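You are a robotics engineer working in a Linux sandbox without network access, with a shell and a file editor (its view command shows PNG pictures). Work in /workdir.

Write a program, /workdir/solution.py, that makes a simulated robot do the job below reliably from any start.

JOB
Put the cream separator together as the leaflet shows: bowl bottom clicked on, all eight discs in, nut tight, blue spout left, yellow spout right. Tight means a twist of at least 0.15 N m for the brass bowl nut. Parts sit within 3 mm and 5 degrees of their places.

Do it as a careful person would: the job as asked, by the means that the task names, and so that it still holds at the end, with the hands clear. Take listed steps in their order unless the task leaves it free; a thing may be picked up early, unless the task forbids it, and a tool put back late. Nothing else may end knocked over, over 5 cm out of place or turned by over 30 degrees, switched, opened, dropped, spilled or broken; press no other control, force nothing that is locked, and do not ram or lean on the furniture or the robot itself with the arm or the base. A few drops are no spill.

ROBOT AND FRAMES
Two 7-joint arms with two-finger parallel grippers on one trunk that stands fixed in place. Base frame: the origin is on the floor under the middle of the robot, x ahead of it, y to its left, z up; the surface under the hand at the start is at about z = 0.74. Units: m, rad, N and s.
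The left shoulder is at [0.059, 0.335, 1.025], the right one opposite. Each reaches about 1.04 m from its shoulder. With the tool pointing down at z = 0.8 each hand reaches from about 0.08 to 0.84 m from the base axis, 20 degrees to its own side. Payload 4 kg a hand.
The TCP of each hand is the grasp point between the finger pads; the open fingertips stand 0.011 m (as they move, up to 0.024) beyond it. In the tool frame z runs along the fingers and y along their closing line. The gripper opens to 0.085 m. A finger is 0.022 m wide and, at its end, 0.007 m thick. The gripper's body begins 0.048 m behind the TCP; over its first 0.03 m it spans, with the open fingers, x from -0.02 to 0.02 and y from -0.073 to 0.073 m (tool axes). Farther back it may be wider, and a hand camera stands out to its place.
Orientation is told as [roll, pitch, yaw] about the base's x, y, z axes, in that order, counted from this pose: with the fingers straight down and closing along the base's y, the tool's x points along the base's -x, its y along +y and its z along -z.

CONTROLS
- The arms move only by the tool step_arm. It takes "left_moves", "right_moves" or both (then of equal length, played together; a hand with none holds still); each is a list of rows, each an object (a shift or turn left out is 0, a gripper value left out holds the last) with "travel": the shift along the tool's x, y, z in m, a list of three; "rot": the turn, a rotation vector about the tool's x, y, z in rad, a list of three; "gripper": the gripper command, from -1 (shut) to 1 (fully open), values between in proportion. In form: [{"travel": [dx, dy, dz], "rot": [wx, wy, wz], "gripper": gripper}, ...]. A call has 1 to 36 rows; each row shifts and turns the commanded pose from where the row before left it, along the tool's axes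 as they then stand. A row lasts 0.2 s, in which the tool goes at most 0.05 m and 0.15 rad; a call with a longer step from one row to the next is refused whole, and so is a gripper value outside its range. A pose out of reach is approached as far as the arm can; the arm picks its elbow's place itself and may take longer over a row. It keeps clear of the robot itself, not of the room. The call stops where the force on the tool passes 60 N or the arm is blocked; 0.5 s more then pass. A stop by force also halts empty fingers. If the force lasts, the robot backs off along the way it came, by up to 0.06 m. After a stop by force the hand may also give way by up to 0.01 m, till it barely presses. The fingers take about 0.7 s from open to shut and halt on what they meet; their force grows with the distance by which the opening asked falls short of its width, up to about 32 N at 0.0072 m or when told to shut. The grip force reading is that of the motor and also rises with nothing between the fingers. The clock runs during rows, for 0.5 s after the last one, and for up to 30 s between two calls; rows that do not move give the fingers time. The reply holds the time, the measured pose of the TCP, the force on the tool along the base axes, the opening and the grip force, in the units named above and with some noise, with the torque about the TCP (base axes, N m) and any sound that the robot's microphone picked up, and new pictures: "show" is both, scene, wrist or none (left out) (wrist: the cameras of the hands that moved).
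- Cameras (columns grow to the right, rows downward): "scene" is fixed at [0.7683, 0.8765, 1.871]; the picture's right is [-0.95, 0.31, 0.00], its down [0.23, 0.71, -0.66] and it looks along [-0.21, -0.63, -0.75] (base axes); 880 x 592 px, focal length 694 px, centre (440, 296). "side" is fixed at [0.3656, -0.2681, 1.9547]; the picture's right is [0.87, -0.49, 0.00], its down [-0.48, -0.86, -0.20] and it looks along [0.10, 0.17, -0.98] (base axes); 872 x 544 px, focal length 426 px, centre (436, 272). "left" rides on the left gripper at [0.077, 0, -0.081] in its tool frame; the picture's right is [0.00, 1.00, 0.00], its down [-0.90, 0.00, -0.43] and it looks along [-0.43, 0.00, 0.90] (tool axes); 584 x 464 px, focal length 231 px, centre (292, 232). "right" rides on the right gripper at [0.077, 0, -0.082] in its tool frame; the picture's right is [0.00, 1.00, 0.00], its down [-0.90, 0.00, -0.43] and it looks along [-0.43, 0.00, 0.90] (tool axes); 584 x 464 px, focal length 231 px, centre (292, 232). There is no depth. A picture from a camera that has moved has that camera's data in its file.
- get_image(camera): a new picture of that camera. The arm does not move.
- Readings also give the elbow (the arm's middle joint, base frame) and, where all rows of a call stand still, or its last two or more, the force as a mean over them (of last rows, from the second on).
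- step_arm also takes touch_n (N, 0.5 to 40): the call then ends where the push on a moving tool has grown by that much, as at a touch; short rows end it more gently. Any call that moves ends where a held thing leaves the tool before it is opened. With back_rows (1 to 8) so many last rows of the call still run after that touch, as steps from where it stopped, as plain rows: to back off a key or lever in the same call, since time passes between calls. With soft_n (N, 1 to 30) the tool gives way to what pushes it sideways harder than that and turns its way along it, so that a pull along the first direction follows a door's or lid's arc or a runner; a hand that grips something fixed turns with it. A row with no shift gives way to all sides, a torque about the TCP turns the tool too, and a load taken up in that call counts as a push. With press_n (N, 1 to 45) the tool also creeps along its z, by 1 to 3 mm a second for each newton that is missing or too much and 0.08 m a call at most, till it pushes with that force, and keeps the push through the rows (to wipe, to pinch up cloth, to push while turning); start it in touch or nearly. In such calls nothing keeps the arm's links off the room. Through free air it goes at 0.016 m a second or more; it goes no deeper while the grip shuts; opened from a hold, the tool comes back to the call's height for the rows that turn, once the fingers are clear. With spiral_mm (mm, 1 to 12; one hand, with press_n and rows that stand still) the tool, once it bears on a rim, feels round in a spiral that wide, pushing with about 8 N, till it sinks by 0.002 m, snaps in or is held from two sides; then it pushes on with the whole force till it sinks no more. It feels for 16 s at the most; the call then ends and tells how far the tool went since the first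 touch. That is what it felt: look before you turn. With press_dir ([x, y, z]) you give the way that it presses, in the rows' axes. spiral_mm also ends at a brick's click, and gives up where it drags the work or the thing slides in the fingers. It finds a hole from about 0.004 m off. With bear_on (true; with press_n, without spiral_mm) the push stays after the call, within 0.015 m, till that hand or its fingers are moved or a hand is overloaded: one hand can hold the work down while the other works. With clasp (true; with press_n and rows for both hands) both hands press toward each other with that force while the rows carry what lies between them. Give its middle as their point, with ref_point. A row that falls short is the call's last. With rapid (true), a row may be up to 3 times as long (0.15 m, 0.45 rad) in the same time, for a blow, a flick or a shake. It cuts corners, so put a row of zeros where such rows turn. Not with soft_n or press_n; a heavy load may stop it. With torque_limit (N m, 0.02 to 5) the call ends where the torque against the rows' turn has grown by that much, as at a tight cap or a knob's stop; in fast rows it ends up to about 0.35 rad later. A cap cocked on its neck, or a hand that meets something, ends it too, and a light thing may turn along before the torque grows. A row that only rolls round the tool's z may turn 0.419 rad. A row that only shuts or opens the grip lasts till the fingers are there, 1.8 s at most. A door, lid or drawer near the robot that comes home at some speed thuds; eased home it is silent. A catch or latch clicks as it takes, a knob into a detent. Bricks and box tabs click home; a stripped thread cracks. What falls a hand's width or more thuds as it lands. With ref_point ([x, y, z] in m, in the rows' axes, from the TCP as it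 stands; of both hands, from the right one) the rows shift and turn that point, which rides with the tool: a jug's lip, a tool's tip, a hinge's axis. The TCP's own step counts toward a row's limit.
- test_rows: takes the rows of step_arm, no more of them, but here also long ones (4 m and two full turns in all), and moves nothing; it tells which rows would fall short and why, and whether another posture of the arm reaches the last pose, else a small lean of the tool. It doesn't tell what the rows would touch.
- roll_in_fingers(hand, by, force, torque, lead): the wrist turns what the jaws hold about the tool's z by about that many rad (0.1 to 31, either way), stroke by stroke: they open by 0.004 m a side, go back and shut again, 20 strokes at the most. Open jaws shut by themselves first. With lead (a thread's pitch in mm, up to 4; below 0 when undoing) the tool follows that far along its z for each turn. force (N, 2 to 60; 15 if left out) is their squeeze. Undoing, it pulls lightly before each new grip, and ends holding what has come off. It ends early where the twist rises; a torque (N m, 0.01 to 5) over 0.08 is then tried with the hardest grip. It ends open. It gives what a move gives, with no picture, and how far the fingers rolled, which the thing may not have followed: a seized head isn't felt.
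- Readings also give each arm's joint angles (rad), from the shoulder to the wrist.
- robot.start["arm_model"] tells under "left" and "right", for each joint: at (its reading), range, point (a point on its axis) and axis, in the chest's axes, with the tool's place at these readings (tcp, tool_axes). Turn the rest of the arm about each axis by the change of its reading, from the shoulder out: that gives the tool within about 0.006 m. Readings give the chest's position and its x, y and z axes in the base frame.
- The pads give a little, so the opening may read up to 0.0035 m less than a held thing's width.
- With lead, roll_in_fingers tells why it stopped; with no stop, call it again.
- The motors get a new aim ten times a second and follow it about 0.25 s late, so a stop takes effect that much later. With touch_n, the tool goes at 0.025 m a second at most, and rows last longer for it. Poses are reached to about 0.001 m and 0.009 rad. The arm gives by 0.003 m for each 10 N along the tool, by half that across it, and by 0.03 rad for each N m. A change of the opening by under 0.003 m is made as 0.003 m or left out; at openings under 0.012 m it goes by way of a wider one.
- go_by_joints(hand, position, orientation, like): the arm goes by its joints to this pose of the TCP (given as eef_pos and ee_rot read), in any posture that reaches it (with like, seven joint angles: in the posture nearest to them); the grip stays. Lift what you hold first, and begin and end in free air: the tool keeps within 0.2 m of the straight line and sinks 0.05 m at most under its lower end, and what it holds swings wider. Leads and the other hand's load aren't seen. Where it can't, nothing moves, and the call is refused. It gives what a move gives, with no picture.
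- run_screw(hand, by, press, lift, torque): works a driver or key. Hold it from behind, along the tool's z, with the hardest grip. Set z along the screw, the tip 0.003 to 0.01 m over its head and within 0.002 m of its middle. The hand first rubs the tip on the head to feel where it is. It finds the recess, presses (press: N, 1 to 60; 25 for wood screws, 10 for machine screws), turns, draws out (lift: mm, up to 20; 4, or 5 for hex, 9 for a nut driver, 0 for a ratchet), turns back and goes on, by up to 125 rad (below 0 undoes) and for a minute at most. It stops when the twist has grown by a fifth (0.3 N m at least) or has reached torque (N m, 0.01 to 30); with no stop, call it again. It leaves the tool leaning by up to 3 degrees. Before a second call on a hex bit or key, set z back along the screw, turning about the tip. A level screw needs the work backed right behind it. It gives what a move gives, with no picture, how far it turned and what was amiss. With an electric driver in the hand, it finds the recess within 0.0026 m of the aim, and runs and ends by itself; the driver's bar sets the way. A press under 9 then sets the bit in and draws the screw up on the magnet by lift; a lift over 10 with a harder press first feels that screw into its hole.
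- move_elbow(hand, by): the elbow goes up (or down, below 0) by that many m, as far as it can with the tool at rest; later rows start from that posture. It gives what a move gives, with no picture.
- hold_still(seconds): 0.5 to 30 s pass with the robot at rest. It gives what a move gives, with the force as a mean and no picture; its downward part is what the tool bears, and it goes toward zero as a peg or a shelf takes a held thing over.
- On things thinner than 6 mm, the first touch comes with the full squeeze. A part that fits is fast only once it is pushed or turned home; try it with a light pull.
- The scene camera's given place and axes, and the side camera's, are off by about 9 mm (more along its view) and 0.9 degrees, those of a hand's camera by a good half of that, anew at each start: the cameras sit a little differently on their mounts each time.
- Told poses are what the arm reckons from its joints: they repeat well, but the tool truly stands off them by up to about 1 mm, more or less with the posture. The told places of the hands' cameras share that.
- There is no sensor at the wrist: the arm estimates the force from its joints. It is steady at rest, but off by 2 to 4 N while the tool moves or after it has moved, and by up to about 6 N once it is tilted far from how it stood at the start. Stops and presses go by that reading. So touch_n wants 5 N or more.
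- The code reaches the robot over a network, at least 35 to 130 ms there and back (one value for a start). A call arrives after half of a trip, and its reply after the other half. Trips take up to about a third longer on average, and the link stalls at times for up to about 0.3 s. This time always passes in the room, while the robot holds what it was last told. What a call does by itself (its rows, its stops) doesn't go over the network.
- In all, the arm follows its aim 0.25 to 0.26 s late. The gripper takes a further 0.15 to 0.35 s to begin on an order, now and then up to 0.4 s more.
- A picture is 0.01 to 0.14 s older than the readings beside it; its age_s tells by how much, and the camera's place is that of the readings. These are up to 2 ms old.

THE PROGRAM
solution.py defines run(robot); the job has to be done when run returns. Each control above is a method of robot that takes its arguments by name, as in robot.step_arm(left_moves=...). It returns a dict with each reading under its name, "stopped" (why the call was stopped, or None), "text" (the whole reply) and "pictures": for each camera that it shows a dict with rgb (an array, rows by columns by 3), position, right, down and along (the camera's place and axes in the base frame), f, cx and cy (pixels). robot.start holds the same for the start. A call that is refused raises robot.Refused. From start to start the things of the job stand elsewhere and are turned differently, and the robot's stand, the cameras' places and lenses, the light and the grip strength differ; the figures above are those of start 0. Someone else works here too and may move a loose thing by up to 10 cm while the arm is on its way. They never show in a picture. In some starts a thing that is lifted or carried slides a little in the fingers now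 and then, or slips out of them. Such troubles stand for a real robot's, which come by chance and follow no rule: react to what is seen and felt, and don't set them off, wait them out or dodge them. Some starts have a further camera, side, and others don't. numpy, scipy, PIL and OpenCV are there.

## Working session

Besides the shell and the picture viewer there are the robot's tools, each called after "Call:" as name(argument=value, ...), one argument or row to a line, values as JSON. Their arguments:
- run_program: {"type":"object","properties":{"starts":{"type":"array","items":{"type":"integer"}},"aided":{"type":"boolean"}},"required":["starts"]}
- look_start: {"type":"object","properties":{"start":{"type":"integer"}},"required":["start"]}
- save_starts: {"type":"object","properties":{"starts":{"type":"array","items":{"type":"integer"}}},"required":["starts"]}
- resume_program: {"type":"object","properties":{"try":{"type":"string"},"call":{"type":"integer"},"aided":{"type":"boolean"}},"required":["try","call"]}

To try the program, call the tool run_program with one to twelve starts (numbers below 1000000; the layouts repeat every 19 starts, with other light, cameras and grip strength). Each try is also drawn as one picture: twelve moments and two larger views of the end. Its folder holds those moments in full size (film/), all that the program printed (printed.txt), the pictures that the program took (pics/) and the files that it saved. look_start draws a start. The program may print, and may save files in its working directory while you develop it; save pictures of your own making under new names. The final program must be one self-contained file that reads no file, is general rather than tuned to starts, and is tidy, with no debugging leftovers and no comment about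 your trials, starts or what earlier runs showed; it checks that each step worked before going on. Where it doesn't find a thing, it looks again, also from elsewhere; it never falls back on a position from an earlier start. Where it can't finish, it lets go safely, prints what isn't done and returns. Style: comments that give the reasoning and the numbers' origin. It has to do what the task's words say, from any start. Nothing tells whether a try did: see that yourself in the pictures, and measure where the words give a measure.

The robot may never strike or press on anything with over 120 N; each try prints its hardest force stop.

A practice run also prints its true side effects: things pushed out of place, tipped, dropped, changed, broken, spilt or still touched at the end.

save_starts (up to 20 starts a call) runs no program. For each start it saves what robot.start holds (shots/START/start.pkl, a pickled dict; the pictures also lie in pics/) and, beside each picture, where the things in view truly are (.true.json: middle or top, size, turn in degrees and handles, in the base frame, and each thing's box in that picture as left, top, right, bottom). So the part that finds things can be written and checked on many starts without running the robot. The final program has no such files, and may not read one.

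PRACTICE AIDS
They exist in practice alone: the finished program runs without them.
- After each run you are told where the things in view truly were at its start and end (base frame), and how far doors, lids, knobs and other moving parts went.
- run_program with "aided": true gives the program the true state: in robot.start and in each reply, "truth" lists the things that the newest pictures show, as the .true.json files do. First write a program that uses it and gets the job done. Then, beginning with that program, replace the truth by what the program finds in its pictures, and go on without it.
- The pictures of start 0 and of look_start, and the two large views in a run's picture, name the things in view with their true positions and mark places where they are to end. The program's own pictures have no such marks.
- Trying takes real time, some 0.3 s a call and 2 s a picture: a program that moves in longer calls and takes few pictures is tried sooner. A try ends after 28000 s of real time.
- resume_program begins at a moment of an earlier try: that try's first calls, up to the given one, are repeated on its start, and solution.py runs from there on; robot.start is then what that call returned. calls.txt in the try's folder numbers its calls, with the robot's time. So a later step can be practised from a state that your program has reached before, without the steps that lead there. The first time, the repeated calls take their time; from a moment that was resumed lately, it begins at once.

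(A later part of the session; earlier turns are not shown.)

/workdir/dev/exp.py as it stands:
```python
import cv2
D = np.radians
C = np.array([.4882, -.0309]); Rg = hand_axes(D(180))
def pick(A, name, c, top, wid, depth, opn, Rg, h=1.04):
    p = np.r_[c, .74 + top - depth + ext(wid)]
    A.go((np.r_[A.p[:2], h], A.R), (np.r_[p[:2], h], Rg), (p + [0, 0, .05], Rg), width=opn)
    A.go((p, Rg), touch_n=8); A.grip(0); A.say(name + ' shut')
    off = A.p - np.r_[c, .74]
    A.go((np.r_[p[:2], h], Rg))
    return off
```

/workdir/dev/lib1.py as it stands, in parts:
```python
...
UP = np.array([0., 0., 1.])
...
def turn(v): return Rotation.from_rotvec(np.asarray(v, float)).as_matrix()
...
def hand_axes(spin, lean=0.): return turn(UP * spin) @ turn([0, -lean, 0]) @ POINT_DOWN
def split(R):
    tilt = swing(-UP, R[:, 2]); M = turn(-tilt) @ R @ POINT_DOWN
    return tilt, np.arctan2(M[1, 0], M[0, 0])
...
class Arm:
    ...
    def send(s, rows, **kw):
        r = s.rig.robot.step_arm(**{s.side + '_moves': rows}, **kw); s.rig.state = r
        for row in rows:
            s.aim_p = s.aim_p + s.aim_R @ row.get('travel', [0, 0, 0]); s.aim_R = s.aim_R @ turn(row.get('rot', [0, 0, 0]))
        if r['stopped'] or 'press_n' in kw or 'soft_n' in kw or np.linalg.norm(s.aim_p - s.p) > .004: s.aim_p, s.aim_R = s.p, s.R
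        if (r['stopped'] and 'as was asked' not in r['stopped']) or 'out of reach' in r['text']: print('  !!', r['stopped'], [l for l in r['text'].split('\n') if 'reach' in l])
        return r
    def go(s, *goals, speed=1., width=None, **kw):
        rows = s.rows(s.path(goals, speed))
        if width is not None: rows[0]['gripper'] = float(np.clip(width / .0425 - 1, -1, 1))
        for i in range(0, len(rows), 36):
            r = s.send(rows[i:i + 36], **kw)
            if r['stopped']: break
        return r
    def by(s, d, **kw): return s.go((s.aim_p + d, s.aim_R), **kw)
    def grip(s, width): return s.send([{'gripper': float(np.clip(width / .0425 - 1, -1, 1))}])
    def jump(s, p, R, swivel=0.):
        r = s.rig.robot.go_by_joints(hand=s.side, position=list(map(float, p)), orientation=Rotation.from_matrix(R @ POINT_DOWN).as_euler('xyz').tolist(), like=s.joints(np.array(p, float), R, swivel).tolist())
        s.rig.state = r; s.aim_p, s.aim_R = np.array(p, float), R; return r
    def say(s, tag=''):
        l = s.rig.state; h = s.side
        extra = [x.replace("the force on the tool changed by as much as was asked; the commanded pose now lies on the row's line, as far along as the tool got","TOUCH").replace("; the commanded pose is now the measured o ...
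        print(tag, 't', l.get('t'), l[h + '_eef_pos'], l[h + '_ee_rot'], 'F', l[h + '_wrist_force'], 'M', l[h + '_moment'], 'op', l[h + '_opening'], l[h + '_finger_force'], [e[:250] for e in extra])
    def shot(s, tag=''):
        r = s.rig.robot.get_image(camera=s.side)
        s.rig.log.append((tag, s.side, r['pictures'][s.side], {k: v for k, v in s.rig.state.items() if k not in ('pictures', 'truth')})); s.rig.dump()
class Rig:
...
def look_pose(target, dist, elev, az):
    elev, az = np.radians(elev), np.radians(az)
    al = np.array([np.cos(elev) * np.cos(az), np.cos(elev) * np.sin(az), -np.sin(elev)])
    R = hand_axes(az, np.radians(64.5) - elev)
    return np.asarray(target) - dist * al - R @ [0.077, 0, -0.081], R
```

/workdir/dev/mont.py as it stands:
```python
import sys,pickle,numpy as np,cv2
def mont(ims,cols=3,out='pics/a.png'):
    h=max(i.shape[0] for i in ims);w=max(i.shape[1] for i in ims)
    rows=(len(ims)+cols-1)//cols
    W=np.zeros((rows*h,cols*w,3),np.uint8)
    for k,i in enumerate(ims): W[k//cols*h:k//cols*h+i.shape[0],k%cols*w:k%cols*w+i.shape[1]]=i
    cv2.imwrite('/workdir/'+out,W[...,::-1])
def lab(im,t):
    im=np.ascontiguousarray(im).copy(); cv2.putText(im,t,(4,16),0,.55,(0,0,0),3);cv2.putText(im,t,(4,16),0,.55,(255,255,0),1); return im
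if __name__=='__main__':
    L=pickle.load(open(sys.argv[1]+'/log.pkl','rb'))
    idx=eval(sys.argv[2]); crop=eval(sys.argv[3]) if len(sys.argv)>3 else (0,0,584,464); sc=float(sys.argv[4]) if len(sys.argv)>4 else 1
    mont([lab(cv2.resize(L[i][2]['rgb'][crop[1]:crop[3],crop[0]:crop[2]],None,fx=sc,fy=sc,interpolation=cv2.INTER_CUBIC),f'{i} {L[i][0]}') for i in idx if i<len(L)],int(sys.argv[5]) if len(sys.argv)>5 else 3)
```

View /workdir/pics/a.png

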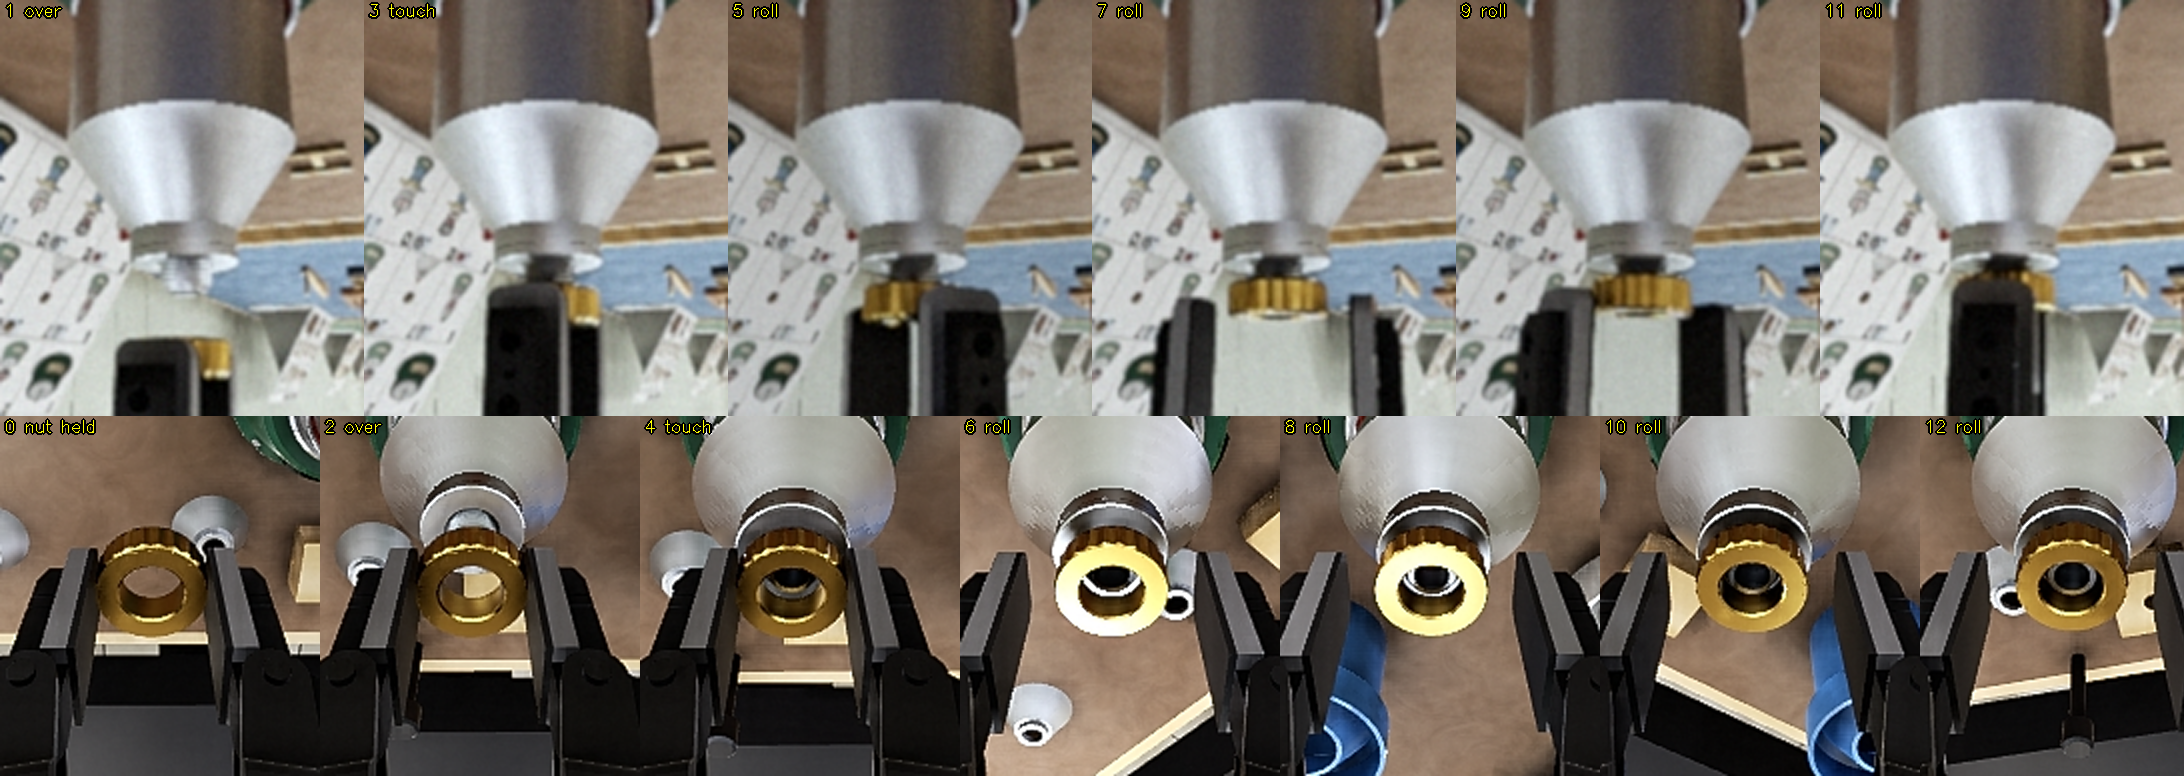

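```bash
cd /workdir; cat dev/lib1.py dev/exp.py > solution.py; cat >> solution.py <<'E'
def run(robot):
    g = Rig(robot); L, R = g.left, g.right
    C=np.array([.488,-.0305])
    L.by([0,0,-.002])
    for k in range(2):
        r=robot.roll_in_fingers(hand='left',by=25,force=15,torque=.3,lead=1.5); g.state=r; L.say(f'roll'); print([k for k in r if 'left' not in k and 'right' not in k],r['stopped']); R.shot('roll'); L.shot('roll')
    L.aim_p,L.aim_R=L.p,L.R
    L.by([0,0,.1]); L.jump([.33,.45,1.1],Rg); L.go(look_pose(np.r_[C, .93], .26, 15, -70))
    R.go((R.p+[0,0,.2],R.R)); R.jump([.4,-.35,1.1],Rg)
    def wall(name,c,yaw,yaw1,r,top,z,az,depth=.016):
        Rp=hand_axes(D(az)); p=np.r_[c,.74+top-depth+.0243]+Rp[:,1]*r
        R.go((np.r_[R.p[:2],1.08],R.R),(np.r_[p[:2],1.08],Rp),(p+[0,0,.04],Rp),width=.022); R.go((p,Rp)); R.grip(0); R.say(name+' shut')
        off=R.p-np.r_[c,.74]; Z=turn(UP*D(yaw1-yaw)); h=max(.94,z+.05)
        R.go((np.r_[c,h]+off,Rp),(np.r_[C,h]+Z@off,Z@Rp)); R.shot(name+' over'); L.shot(name+' over')
        R.go((np.r_[C,z-.02]+Z@off,Z@Rp),touch_n=8); R.say(f'{name} touch {(R.p-Z@off-np.r_[C,.74]).round(4)}'); L.shot(name+' touch')
        R.grip(.015); R.by([0,0,.06]); R.shot(name+' done'); L.shot(name+' done')
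    wall('blue',[.3739,-.2185],250,90,-.0568,.092,.80,250)
    wall('yellow',[.3813,-.5276],76,-90,-.0568,.032,.887,256)
    wall('chamber',[.6137,-.2072],0,0,.0568,.04,.914,180)
    off=pick(R,'float',[.674,-.0503],.021,.016,.008,.03,Rg,1.05)
    R.go((np.r_[C,.98]+off,Rg)); R.go((np.r_[C,.90]+off,Rg),touch_n=8); R.say(f'float touch {(R.p-off-np.r_[C,.74]).round(4)}'); R.grip(.03); R.by([0,0,.07]); R.shot('float')
    wall('tank',[.587,-.447],0,0,.070,.066,.95,180,.02)
    off=pick(R,'plug',[.2706,.0198],.078,.022,.016,.04,Rg,1.14)
    R.go((np.r_[C,1.04]+off,Rg),(np.r_[C,.99]+off,Rg)); R.shot('plug over'); R.go((np.r_[C,.93]+off,Rg),touch_n=8); R.say(f'plug touch {(R.p-off-np.r_[C,.74]).round(4)}'); R.shot('plug')
    R.send([{}]*2,press_n=10,spiral_mm=4);R.say(f'plug spiral {(R.p-off-np.r_[C,.74]).round(4)}'); R.shot('plug')
    R.grip(.04); R.by([0,0,.05]); R.shot('end'); L.shot('end')
E
```

```text
(no output)
```

Call:
resume_program(
  try="010_start6",
  call=161,
  aided=true,
)

```text
start 6: the program ran to its end; ended at 664 s after 83 calls; force stops 0; side effects: none; picture: runs/011_start6/film.png
truly, at the start (base frame, m): red rubber ring middle [0.507, 0.478, 0.742], turned -77.0 degrees; separator disc middle [0.259, 0.1, 0.753], turned 23.0 degrees; separator disc middle [0.301, 0.19, 0.753], turned -87.0 degrees; separator disc middle [0.307, 0.293, 0.753], turned -96.0 degrees; separator disc middle [0.314, 0.424, 0.753], turned 82.0 degrees; separator disc middle [0.361, 0.046, 0.753], turned -90.0 degrees; separator disc middle [0.389, 0.179, 0.753], turned -113.0 degrees; separator disc middle [0.39, 0.29, 0.753], turned -90.0 degrees; separator disc middle [0.405, 0.374, 0.753], turned -90.0 degrees; white top disc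 middle [0.577, 0.236, 0.758], turned -86.0 degrees; separator bowl hood middle [0.493, 0.235, 0.784], turned -90.0 degrees; blue skim spout middle [0.365, -0.243, 0.786], turned 70.0 degrees; yellow cream spout middle [0.388, -0.5, 0.756], turned 76.0 degrees; white float chamber middle [0.613, -0.207, 0.76], turned 116.0 degrees; red float middle [0.674, -0.05, 0.75], turned 120.0 degrees; steel milk tank middle [0.587, -0.447, 0.773], turned 57.0 degrees
truly, at the end (base frame, m): red rubber ring middle [0.487, -0.03, 0.818], turned -120.0 degrees; separator disc middle [0.353, 0.222, 0.753], turned -100.0 degrees; separator disc middle [0.361, 0.046, 0.753], turned -90.0 degrees; separator bowl hood middle [0.489, -0.03, 0.865], turned -88.0 degrees; blue skim spout middle [0.49, -0.004, 0.846], turned -91.0 degrees; yellow cream spout middle [0.489, -0.058, 0.902], turned -91.0 degrees; white float chamber middle [0.489, -0.032, 0.932], turned 116.0 degrees; red float middle [0.489, -0.032, 0.935], turned 121.0 degrees; steel milk tank middle [0.489, -0.035, 0.982], turned 56.0 degrees; black tap plug middle [0.489, -0.03, 0.998], turned -113.0 degrees; separator bowl bottom middle [0.488, -0.03, 0.862], turned -99.0 degrees; brass bowl nut middle [0.488, -0.03, 0.914], turned -37.0 degrees; tap stand middle [0.338, -0.05, 0.753], turned -90.0 degrees; ring rest middle [0.493, 0.345, 0.745], turned -90.0 degrees; separator leaflet middle [0.791, 0.235, 0.873], turned -89.0 degrees
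1 0.0001 0.0599] t 557.0 [0.5452, -0.0308, 0.9007] [-0.001, 0.002, 1.573] F [0.1, 0.8, -0.3] M [-0.01, -0.05, 0.19] op 0.0041 35.1 ['stopped in row 4 (right hand): TOUCH']
yellow shut t 568.5 [0.3246, -0.5128, 0.7793] [0.002, 0.003, -1.817] F [0.5, 1.0, -0.7] M [-0.12, 0.1, 0.18] op 0.0041 34.6 []
yellow touch [-0.0011  0.0003  0.1458] t 577.8 [0.5455, -0.0308, 0.9251] [0.003, -0.003, 1.574] F [0.4, -0.1, -0.1] M [-0.07, -0.06, 0.13] op 0.0041 35.2 ['stopped in row 2 (right hand): TOUCH']
chamber shut t 587.1 [0.6131, -0.264, 0.7877] [0.0, 0.002, 3.142] F [0.7, 1.0, -0.7] M [-0.1, 0.04, 0.11] op 0.0041 34.5 []
chamber touch [0.0005 0.0005 0.1735] t 592.9 [0.4879, -0.0868, 0.9612] [-0.011, -0.002, 3.142] F [0.9, 0.3, 0.8] M [0.02, 0.04, 0.11] op 0.0041 34.9 ['stopped in row 2 (right hand): TOUCH']
  !! None ['right hand out of reach, approached as far as the arm can: row 6 (row 6: the arm is stretched; short by 0.021 m and 0.0 rad)']
float shut t 610.5 [0.6736, -0.0521, 0.7775] [0.009, -0.002, 3.142] F [0.8, 1.4, -0.9] M [-0.28, -0.05, 0.17] op 0.0156 38.8 []
  !! None ['right hand out of reach, approached as far as the arm can: row 6 (row 6: joint 4 at its end (1 is at the shoulder); short by 0.004 m and 0.0 rad)']
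float touch [0.0002 0.0006 0.1869] t 618.1 [0.4878, -0.0317, 0.9644] [-0.004, 0.002, 3.142] F [0.8, 0.6, -0.2] M [-0.01, 0.0, 0.26] op 0.0156 38.7 ['stopped in row 2 (right hand): TOUCH']
tank shut t 627.1 [0.5861, -0.5181, 0.8125] [-0.014, -0.005, -3.14] F [0.6, 1.4, 2.2] M [0.37, 0.2, 0.06] op 0.0017 32.3 []
tank touch [ 0.0008 -0.0007  0.2133] t 634.2 [0.4879, -0.1023, 1.0258] [-0.009, 0.0, -3.14] F [1.2, 1.2, -1.3] M [-0.22, 0.09, 0.15] op 0.0012 32.0 ['stopped in row 2 (right hand): TOUCH']
plug shut t 644.0 [0.2698, 0.0182, 0.8251] [0.011, -0.003, 3.135] F [-0.3, 0.8, 0.2] M [-0.05, -0.15, 0.29] op 0.0221 38.8 []
plug touch [-2.000e-04  7.000e-04  2.349e-01] t 649.7 [0.487, -0.0314, 1.06] [0.011, -0.003, 3.135] F [0.7, 0.7, 0.5] M [-0.2, 0.03, 0.18] op 0.0221 39.0 ['stopped in row 1 (right hand): TOUCH']
  !! stopped in row 2 (right hand): it sank and bears again, or is held from two sides; the commanded pose is now the measured one []
plug spiral [ 0.0034 -0.0044  0.2287] t 661.2 [0.4906, -0.0365, 1.0538] [0.011, 0.005, 3.141] F [0.9, 1.1, 0.3] M [-0.24, -0.02, 0.15] op 0.0216 39.0 ['the right tool went since the first touch: [0.0037, -0.0051, -0.0062]', 'stopped in row 2 (right hand): it sank and bears again, or is held from two sides']
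```

```bash
cd /workdir; head -8 runs/011_start6/printed.txt | cut -c1-400; python3 dev/mont.py runs/011_start6 "[0,2,6,8,11,13,18,19,21,22,23,24,25,26,27,28,29]" "(92,20,492,400)" 0.9 6; grep -v image runs/011_start6/calls.txt | tail -52 | head -4
```

```text
roll t 488.4 [0.4872, -0.0309, 0.937] [-0.011, -0.018, 2.208] F [-1.1, 0.4, -0.7] M [-0.03, -0.11, 0.03] op 0.0449 0.1 ['fingers rolled: 13.265', 'strokes: 5']
['stopped', 'text', 't', 'chest position', 'chest axes', 'fingers rolled', 'strokes', 'truth', 'pictures'] None
roll t 514.3 [0.4871, -0.0312, 0.9376] [-0.003, 0.014, -1.826] F [0.7, -1.7, 1.3] M [0.38, 0.04, -0.1] op 0.0449 0.1 ['fingers rolled: 1.658', 'strokes: 3', 'stopped: the twist at the wrist rose to the torque asked for']
['stopped', 'text', 't', 'chest position', 'chest axes', 'fingers rolled', 'strokes', 'truth', 'pictures'] the twist at the wrist rose to the torque asked for
blue shut t 544.6 [0.3204, -0.1986, 0.8408] [-0.002, 0.0, -1.92] F [1.3, 0.3, 0.3] M [-0.06, 0.04, 0.22] op 0.0041 35.4 []
blue touch [0.0001 0.0001 0.0599] t 557.0 [0.5452, -0.0308, 0.9007] [-0.001, 0.002, 1.573] F [0.1, 0.8, -0.3] M [-0.01, -0.05, 0.19] op 0.0041 35.1 ['stopped in row 4 (right hand): TOUCH']
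yellow shut t 568.5 [0.3246, -0.5128, 0.7793] [0.002, 0.003, -1.817] F [0.5, 1.0, -0.7] M [-0.12, 0.1, 0.18] op 0.0041 34.6 []
yellow touch [-0.0011  0.0003  0.1458] t 577.8 [0.5455, -0.0308, 0.9251] [0.003, -0.003, 1.574] F [0.4, -0.1, -0.1] M [-0.07, -0.06, 0.13] op 0.0041 35.2 ['stopped in row 2 (right hand): TOUCH']
163 488.4 s roll_in_fingers
166 514.3 s roll_in_fingers
169 516.4 s step_arm
170 526.4 s go_by_joints
```

View /workdir/pics/a.png

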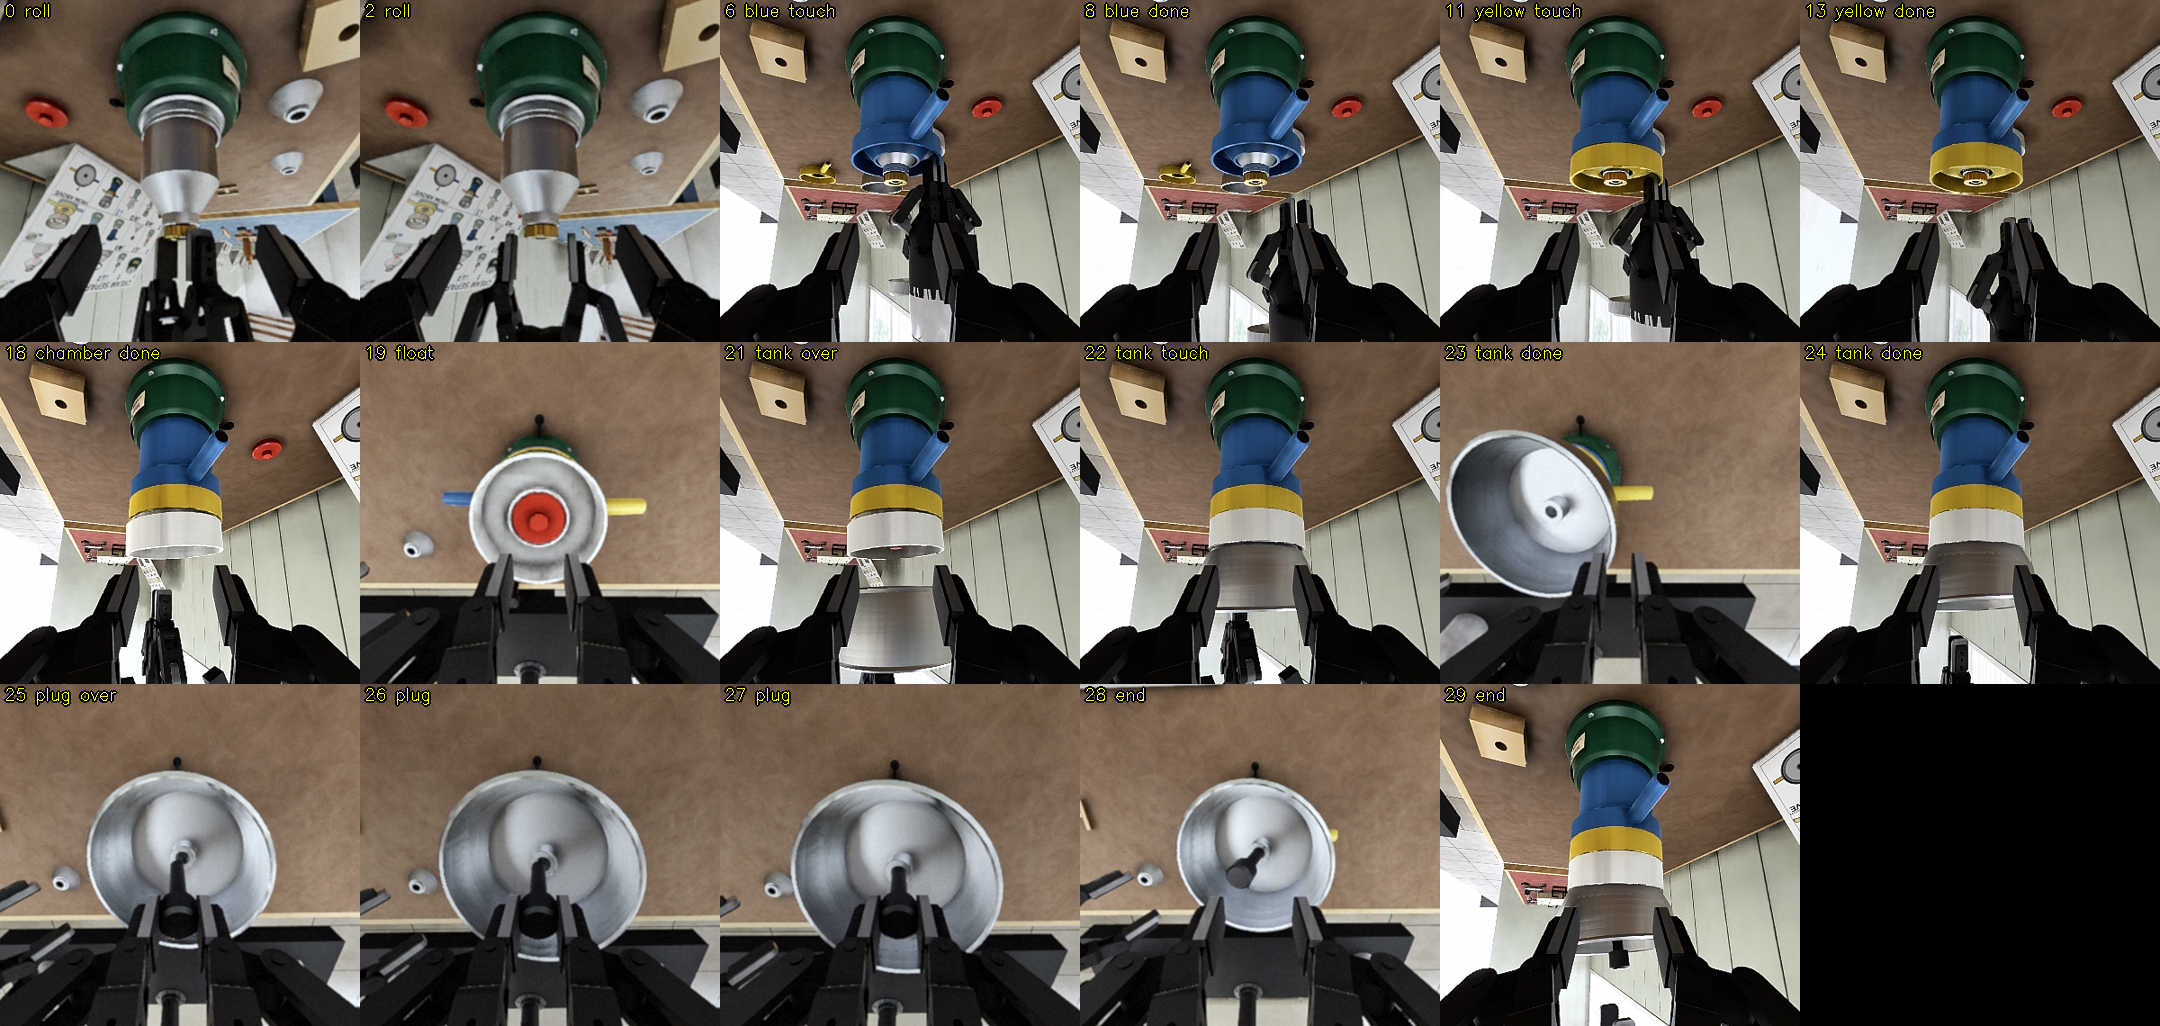

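```bash
cd /workdir
cat dev/lib1.py dev/exp.py > solution.py; cat >> solution.py <<'E'
def run(robot):
    g = Rig(robot); L, R = g.left, g.right
    def m(t):
        r=L.send([{}]*4); print(t,r['left_moment'],r['left_ee_rot'],r['left_joint angles'][6],[x for x in r['text'].split('\n') if 'heard' in x])
    m('open'); L.grip(0); m('shut')
    for k in range(12):
        r=L.send([{'rot':[0,0,.02]}]+[{}]*4); print(k,r['left_moment'],r['left_ee_rot'][2],[x for x in r['text'].split('\n') if 'heard' in x])
    L.grip(.045); m('open')
    for t in (.5,.8,1.2):
        r=robot.roll_in_fingers(hand='left',by=3,force=15,torque=t,lead=1.5); g.state=r; L.say(f'roll {t}')
E
```

```text
(no output)
```

Call:
resume_program(
  try="011_start6",
  call=166,
  aided=true,
)

```text
start 6: the program ran to its end; ended at 601 s after 20 calls; force stops 0; side effects: none; picture: runs/012_start6/film.png
truly, at the start (base frame, m): red rubber ring middle [0.507, 0.478, 0.742], turned -77.0 degrees; separator disc middle [0.259, 0.1, 0.753], turned 23.0 degrees; separator disc middle [0.301, 0.19, 0.753], turned -87.0 degrees; separator disc middle [0.307, 0.293, 0.753], turned -96.0 degrees; separator disc middle [0.314, 0.424, 0.753], turned 82.0 degrees; separator disc middle [0.361, 0.046, 0.753], turned -90.0 degrees; separator disc middle [0.389, 0.179, 0.753], turned -113.0 degrees; separator disc middle [0.39, 0.29, 0.753], turned -90.0 degrees; separator disc middle [0.405, 0.374, 0.753], turned -90.0 degrees; white top disc middle [0.577, 0.236, 0.758], turned -86.0 degrees; separator bowl hood middle [0.493, 0.235, 0.784], turned -90.0 degrees; blue skim spout middle [0.365, -0.243, 0.786], turned 70.0 degrees; yellow cream spout middle [0.388, -0.5,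 0.756], turned 76.0 degrees; white float chamber middle [0.613, -0.207, 0.76], turned 116.0 degrees; red float middle [0.674, -0.05, 0.75], turned 120.0 degrees; steel milk tank middle [0.587, -0.447, 0.773], turned 57.0 degrees
truly, at the end (base frame, m): red rubber ring middle [0.488, -0.031, 0.818], turned -119.0 degrees; separator disc middle [0.353, 0.222, 0.753], turned -100.0 degrees; separator disc middle [0.361, 0.046, 0.753], turned -90.0 degrees; separator bowl hood middle [0.489, -0.031, 0.865], turned -89.0 degrees; blue skim spout middle [0.365, -0.243, 0.786], turned 70.0 degrees; yellow cream spout middle [0.388, -0.5, 0.756], turned 76.0 degrees; white float chamber middle [0.613, -0.207, 0.76], turned 116.0 degrees; red float middle [0.674, -0.05, 0.75], turned 120.0 degrees; steel milk tank middle [0.587, -0.447, 0.773], turned 57.0 degrees; black tap plug middle [0.272, 0.02, 0.78], turned -118.0 degrees; separator bowl bottom middle [0.488, -0.03, 0.862], turned -99.0 degrees; brass bowl nut middle [0.488, -0.03, 0.914], turned -92.0 degrees; tap stand middle [0.338, -0.05, 0.753], turned -90.0 degrees; separator leaflet middle [0.791, 0.235, 0.873], turned -89.0 degrees; ring rest middle [0.493, 0.345, 0.745], turned -90.0 degrees
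open [0.38, 0.05, -0.1] [-0.005, 0.014, -1.826] 0.649 []
shut [0.38, 0.06, -0.11] [-0.005, 0.014, -1.826] 0.649 []
0 [0.03, -0.05, -0.05] -1.848 []
1 [0.16, -0.11, 0.01] -1.864 []
2 [-0.17, -0.19, 0.12] -1.885 []
3 [-0.08, -0.34, 0.1] -1.906 []
4 [0.08, -0.02, 0.06] -1.925 []
5 [0.12, -0.13, 0.04] -1.944 []
6 [-0.05, -0.15, 0.11] -1.969 []
7 [0.01, -0.35, 0.11] -1.984 []
8 [0.21, -0.3, 0.16] -2.004 []
9 [0.24, -0.38, 0.17] -2.028 []
10 [0.3, -0.27, 0.09] -2.044 []
11 [0.18, -0.06, 0.05] -2.067 []
open [0.18, -0.07, -0.01] [-0.005, 0.01, -2.068] 0.867 []
roll 0.5 t 552.5 [0.4865, -0.0313, 0.9379] [-0.009, 0.009, -2.482] F [-0.4, 1.2, 0.7] M [-0.05, -0.25, 0.01] op 0.042 0.1 ['fingers rolled: 0.297', 'strokes: 2', 'stopped: the twist at the wrist rose to the torque asked for']
roll 0.8 t 573.8 [0.4871, -0.0305, 0.9384] [-0.008, 0.002, 2.904] F [-0.9, 1.5, 0.1] M [-0.16, -0.26, 0.12] op 0.0415 0.1 ['fingers rolled: 3.002', 'strokes: 3']
roll 1.2 t 601.0 [0.4874, -0.0308, 0.9394] [-0.016, 0.003, 3.049] F [0.9, 0.5, -0.2] M [0.12, -0.01, 0.0] op 0.0427 0.0 ['fingers rolled: 3.002', 'strokes: 3']
```

```bash
cd /workdir
awk '$2>617 && $2<636' runs/011_start6/calls.txt | tr '\n' ';'
cat dev/lib1.py dev/exp.py > solution.py; cat >> solution.py <<'E'
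def run(robot):
    g = Rig(robot); L, R = g.left, g.right
    C=np.array([.4885,-.0312])
    def T(n,cam='right'):
        r=robot.get_image(camera=cam)
        for t in r['truth']:
            if n in t['name']: print('   ',{k:v for k,v in t.items() if k not in('box','size','name')}); return t
    off=R.p-np.r_[.587,-.447,.74]
    R.by([0,0,.25]); R.go((np.r_[C,.99]+off,Rg)); R.shot('tank held'); L.shot('tank held'); t=T('tank'); R.say()
    c=np.array(t['centre']); a=D(t['tilt'])
    Z=turn([a,0,0]); R.go((c+Z@(R.p-c),Z@Rg)); t=T('tank')
    if t['tilt']>D(1) and t['tilt']>np.degrees(a):
        Z=turn([-2*a,0,0]); R.go((c+Z@(R.p-c),Z@R.aim_R)); t=T('tank')
    R.by(np.r_[C-t['centre'][:2],0]); t=T('tank'); R.by([0,0,-.06],touch_n=8); R.say('touch'); T('tank'); L.shot('touch')
    R.grip(.015); R.by([0,0,.06]); tk=T('tank'); L.shot('done'); T('chamber','left')
    off=pick(R,'plug',[.2716,.0198],.08,.022,.016,.04,Rg,1.14)
    R.go((np.r_[C,1.04]+off,Rg),(np.r_[C,.99]+off,Rg)); t=T('plug'); R.by(np.r_[np.array(tk['centre'][:2])-t['centre'][:2],0]); T('plug'); R.shot('over')
    R.by([0,0,-.06],touch_n=6); R.say('touch'); T('plug'); R.shot('touch')
    for f in (10,20,30): R.send([{}]*5,press_n=f); R.say(f'press {f}'); T('plug')
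    R.grip(.04); R.by([0,0,.05]); T('plug'); T('tank'); R.shot('end'); L.shot('end')
E
```

```text
215 618.1 s step_arm;216 619.5 s step_arm;217 620.6 s step_arm;218 620.6 s get_image;219 625.0 s step_arm;220 625.9 s step_arm;221 627.1 s step_arm;222 631.1 s step_arm;223 631.2 s get_image;224 631.3 s get_image;225 634.2 s step_arm;226 634.3 s get_image;227 635.5 s step_arm;
```

Call:
resume_program(
  try="011_start6",
  call=221,
  aided=true,
)

```text
start 6: the program ran to its end; ended at 666 s after 41 calls; force stops 0; side effects: none; picture: runs/013_start6/film.png
truly, at the start (base frame, m): red rubber ring middle [0.507, 0.478, 0.742], turned -77.0 degrees; separator disc middle [0.259, 0.1, 0.753], turned 23.0 degrees; separator disc middle [0.301, 0.19, 0.753], turned -87.0 degrees; separator disc middle [0.307, 0.293, 0.753], turned -96.0 degrees; separator disc middle [0.314, 0.424, 0.753], turned 82.0 degrees; separator disc middle [0.361, 0.046, 0.753], turned -90.0 degrees; separator disc middle [0.389, 0.179, 0.753], turned -113.0 degrees; separator disc middle [0.39, 0.29, 0.753], turned -90.0 degrees; separator disc middle [0.405, 0.374, 0.753], turned -90.0 degrees; white top disc middle [0.577, 0.236, 0.758], turned -86.0 degrees; separator bowl hood middle [0.493, 0.235, 0.784], turned -90.0 degrees; blue skim spout middle [0.365, -0.243, 0.786], turned 70.0 degrees; yellow cream spout middle [0.388, -0.5, 0.756], turned 76.0 degrees; white float chamber middle [0.613, -0.207, 0.76], turned 116.0 degrees; red float middle [0.674, -0.05, 0.75], turned 120.0 degrees; steel milk tank middle [0.587, -0.447, 0.773], turned 57.0 degrees
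truly, at the end (base frame, m): red rubber ring middle [0.487, -0.03, 0.818], turned -120.0 degrees; separator disc middle [0.353, 0.222, 0.753], turned -100.0 degrees; separator disc middle [0.361, 0.046, 0.753], turned -90.0 degrees; separator bowl hood middle [0.489, -0.03, 0.865], turned -88.0 degrees; blue skim spout middle [0.489, -0.003, 0.846], turned -92.0 degrees; yellow cream spout middle [0.488, -0.058, 0.902], turned -90.0 degrees; white float chamber middle [0.488, -0.031, 0.932], turned 116.0 degrees; steel milk tank middle [0.488, -0.03, 0.979], turned 56.0 degrees; black tap plug middle [0.488, -0.03, 0.995], turned -118.0 degrees; separator bowl bottom middle [0.488, -0.03, 0.862], turned -99.0 degrees; brass bowl nut middle [0.488, -0.03, 0.914], turned -37.0 degrees; tap stand middle [0.338, -0.05, 0.753], turned -90.0 degrees; ring rest middle [0.493, 0.345, 0.745], turned -90.0 degrees; separator leaflet middle [0.791, 0.235, 0.873], turned -89.0 degrees
    {'centre': [0.489, -0.036, 1.021], 'yaw': 56.0, 'tilt': 4, 'foot_top_z': [0.982, 1.06]}
 t 634.2 [0.4895, -0.1024, 1.0613] [0.0, -0.002, -3.14] F [0.8, 1.1, -3.2] M [-0.24, 0.08, 0.15] op 0.0012 31.8 []
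    {'centre': [0.489, -0.036, 1.021], 'yaw': 56.0, 'tilt': 0, 'foot_top_z': [0.988, 1.055]}
    {'centre': [0.488, -0.031, 1.021], 'yaw': 56.0, 'tilt': 0, 'foot_top_z': [0.987, 1.055]}
touch t 639.7 [0.4888, -0.1002, 1.0152] [-0.072, 0.002, -3.14] F [1.0, 1.3, -3.3] M [-0.17, 0.03, 0.26] op 0.0012 32.3 ['stopped in row 2 (right hand): TOUCH']
    {'centre': [0.489, -0.031, 0.979], 'yaw': 56.0, 'tilt': 0, 'foot_top_z': [0.946, 1.013]}
    {'centre': [0.488, -0.03, 0.979], 'yaw': 56.0, 'tilt': 0, 'foot_top_z': [0.946, 1.012]}
    {'centre': [0.488, -0.031, 0.932], 'yaw': 116.0, 'tilt': 0, 'foot_top_z': [0.912, 0.952]}
plug shut t 649.5 [0.2709, 0.0206, 0.8278] [0.0, 0.0, 3.142] F [1.1, 0.5, -1.2] M [0.06, 0.18, 0.11] op 0.0221 38.4 []
    {'centre': [0.489, -0.03, 1.03], 'yaw': -118.0, 'tilt': 1, 'foot_top_z': [0.99, 1.07]}
    {'centre': [0.488, -0.03, 1.03], 'yaw': -118.0, 'tilt': 1, 'foot_top_z': [0.99, 1.07]}
touch t 657.1 [0.4865, -0.0294, 1.0427] [0.002, 0.0, 3.142] F [1.1, 1.2, 0.0] M [-0.17, 0.09, 0.24] op 0.0221 38.8 ['stopped in row 2 (right hand): TOUCH']
    {'centre': [0.487, -0.03, 0.995], 'yaw': -118.0, 'tilt': 1, 'foot_top_z': [0.955, 1.035]}
press 10 t 658.8 [0.4865, -0.0295, 1.0427] [-0.002, 0.003, 3.142] F [-0.4, 0.1, 10.3] M [-0.26, 0.21, 0.24] op 0.0221 39.0 []
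    {'centre': [0.487, -0.03, 0.995], 'yaw': -118.0, 'tilt': 1, 'foot_top_z': [0.955, 1.035]}
press 20 t 660.4 [0.487, -0.0295, 1.0427] [-0.004, 0.008, 3.142] F [-1.2, -1.0, 19.5] M [-0.27, 0.17, 0.17] op 0.0221 38.4 []
    {'centre': [0.488, -0.03, 0.995], 'yaw': -118.0, 'tilt': 0, 'foot_top_z': [0.955, 1.035]}
press 30 t 662.1 [0.4879, -0.0294, 1.0425] [-0.005, 0.019, 3.14] F [-0.9, -2.7, 29.5] M [-0.31, 0.07, 0.32] op 0.0221 39.3 []
    {'centre': [0.488, -0.029, 0.995], 'yaw': -118.0, 'tilt': 1, 'foot_top_z': [0.955, 1.035]}
    {'centre': [0.487, -0.03, 0.995], 'yaw': -118.0, 'tilt': 1, 'foot_top_z': [0.955, 1.035]}
    {'centre': [0.488, -0.03, 0.979], 'yaw': 56.0, 'tilt': 0, 'foot_top_z': [0.946, 1.012]}
```

```bash
cd /workdir; cut -c1-200 runs/013_start6/printed.txt | head -12;  python3 dev/mont.py runs/013_start6 "range(8)" "(92,60,492,400)" 1.2 4
```

```text
    {'centre': [0.489, -0.036, 1.021], 'yaw': 56.0, 'tilt': 4, 'foot_top_z': [0.982, 1.06]}
 t 634.2 [0.4895, -0.1024, 1.0613] [0.0, -0.002, -3.14] F [0.8, 1.1, -3.2] M [-0.24, 0.08, 0.15] op 0.0012 31.8 []
    {'centre': [0.489, -0.036, 1.021], 'yaw': 56.0, 'tilt': 0, 'foot_top_z': [0.988, 1.055]}
    {'centre': [0.488, -0.031, 1.021], 'yaw': 56.0, 'tilt': 0, 'foot_top_z': [0.987, 1.055]}
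touch t 639.7 [0.4888, -0.1002, 1.0152] [-0.072, 0.002, -3.14] F [1.0, 1.3, -3.3] M [-0.17, 0.03, 0.26] op 0.0012 32.3 ['stopped in row 2 (right hand): TOUCH']
    {'centre': [0.489, -0.031, 0.979], 'yaw': 56.0, 'tilt': 0, 'foot_top_z': [0.946, 1.013]}
    {'centre': [0.488, -0.03, 0.979], 'yaw': 56.0, 'tilt': 0, 'foot_top_z': [0.946, 1.012]}
    {'centre': [0.488, -0.031, 0.932], 'yaw': 116.0, 'tilt': 0, 'foot_top_z': [0.912, 0.952]}
plug shut t 649.5 [0.2709, 0.0206, 0.8278] [0.0, 0.0, 3.142] F [1.1, 0.5, -1.2] M [0.06, 0.18, 0.11] op 0.0221 38.4 []
    {'centre': [0.489, -0.03, 1.03], 'yaw': -118.0, 'tilt': 1, 'foot_top_z': [0.99, 1.07]}
    {'centre': [0.488, -0.03, 1.03], 'yaw': -118.0, 'tilt': 1, 'foot_top_z': [0.99, 1.07]}
touch t 657.1 [0.4865, -0.0294, 1.0427] [0.002, 0.0, 3.142] F [1.1, 1.2, 0.0] M [-0.17, 0.09, 0.24] op 0.0221 38.8 ['stopped in row 2 (right hand): TOUCH']
```

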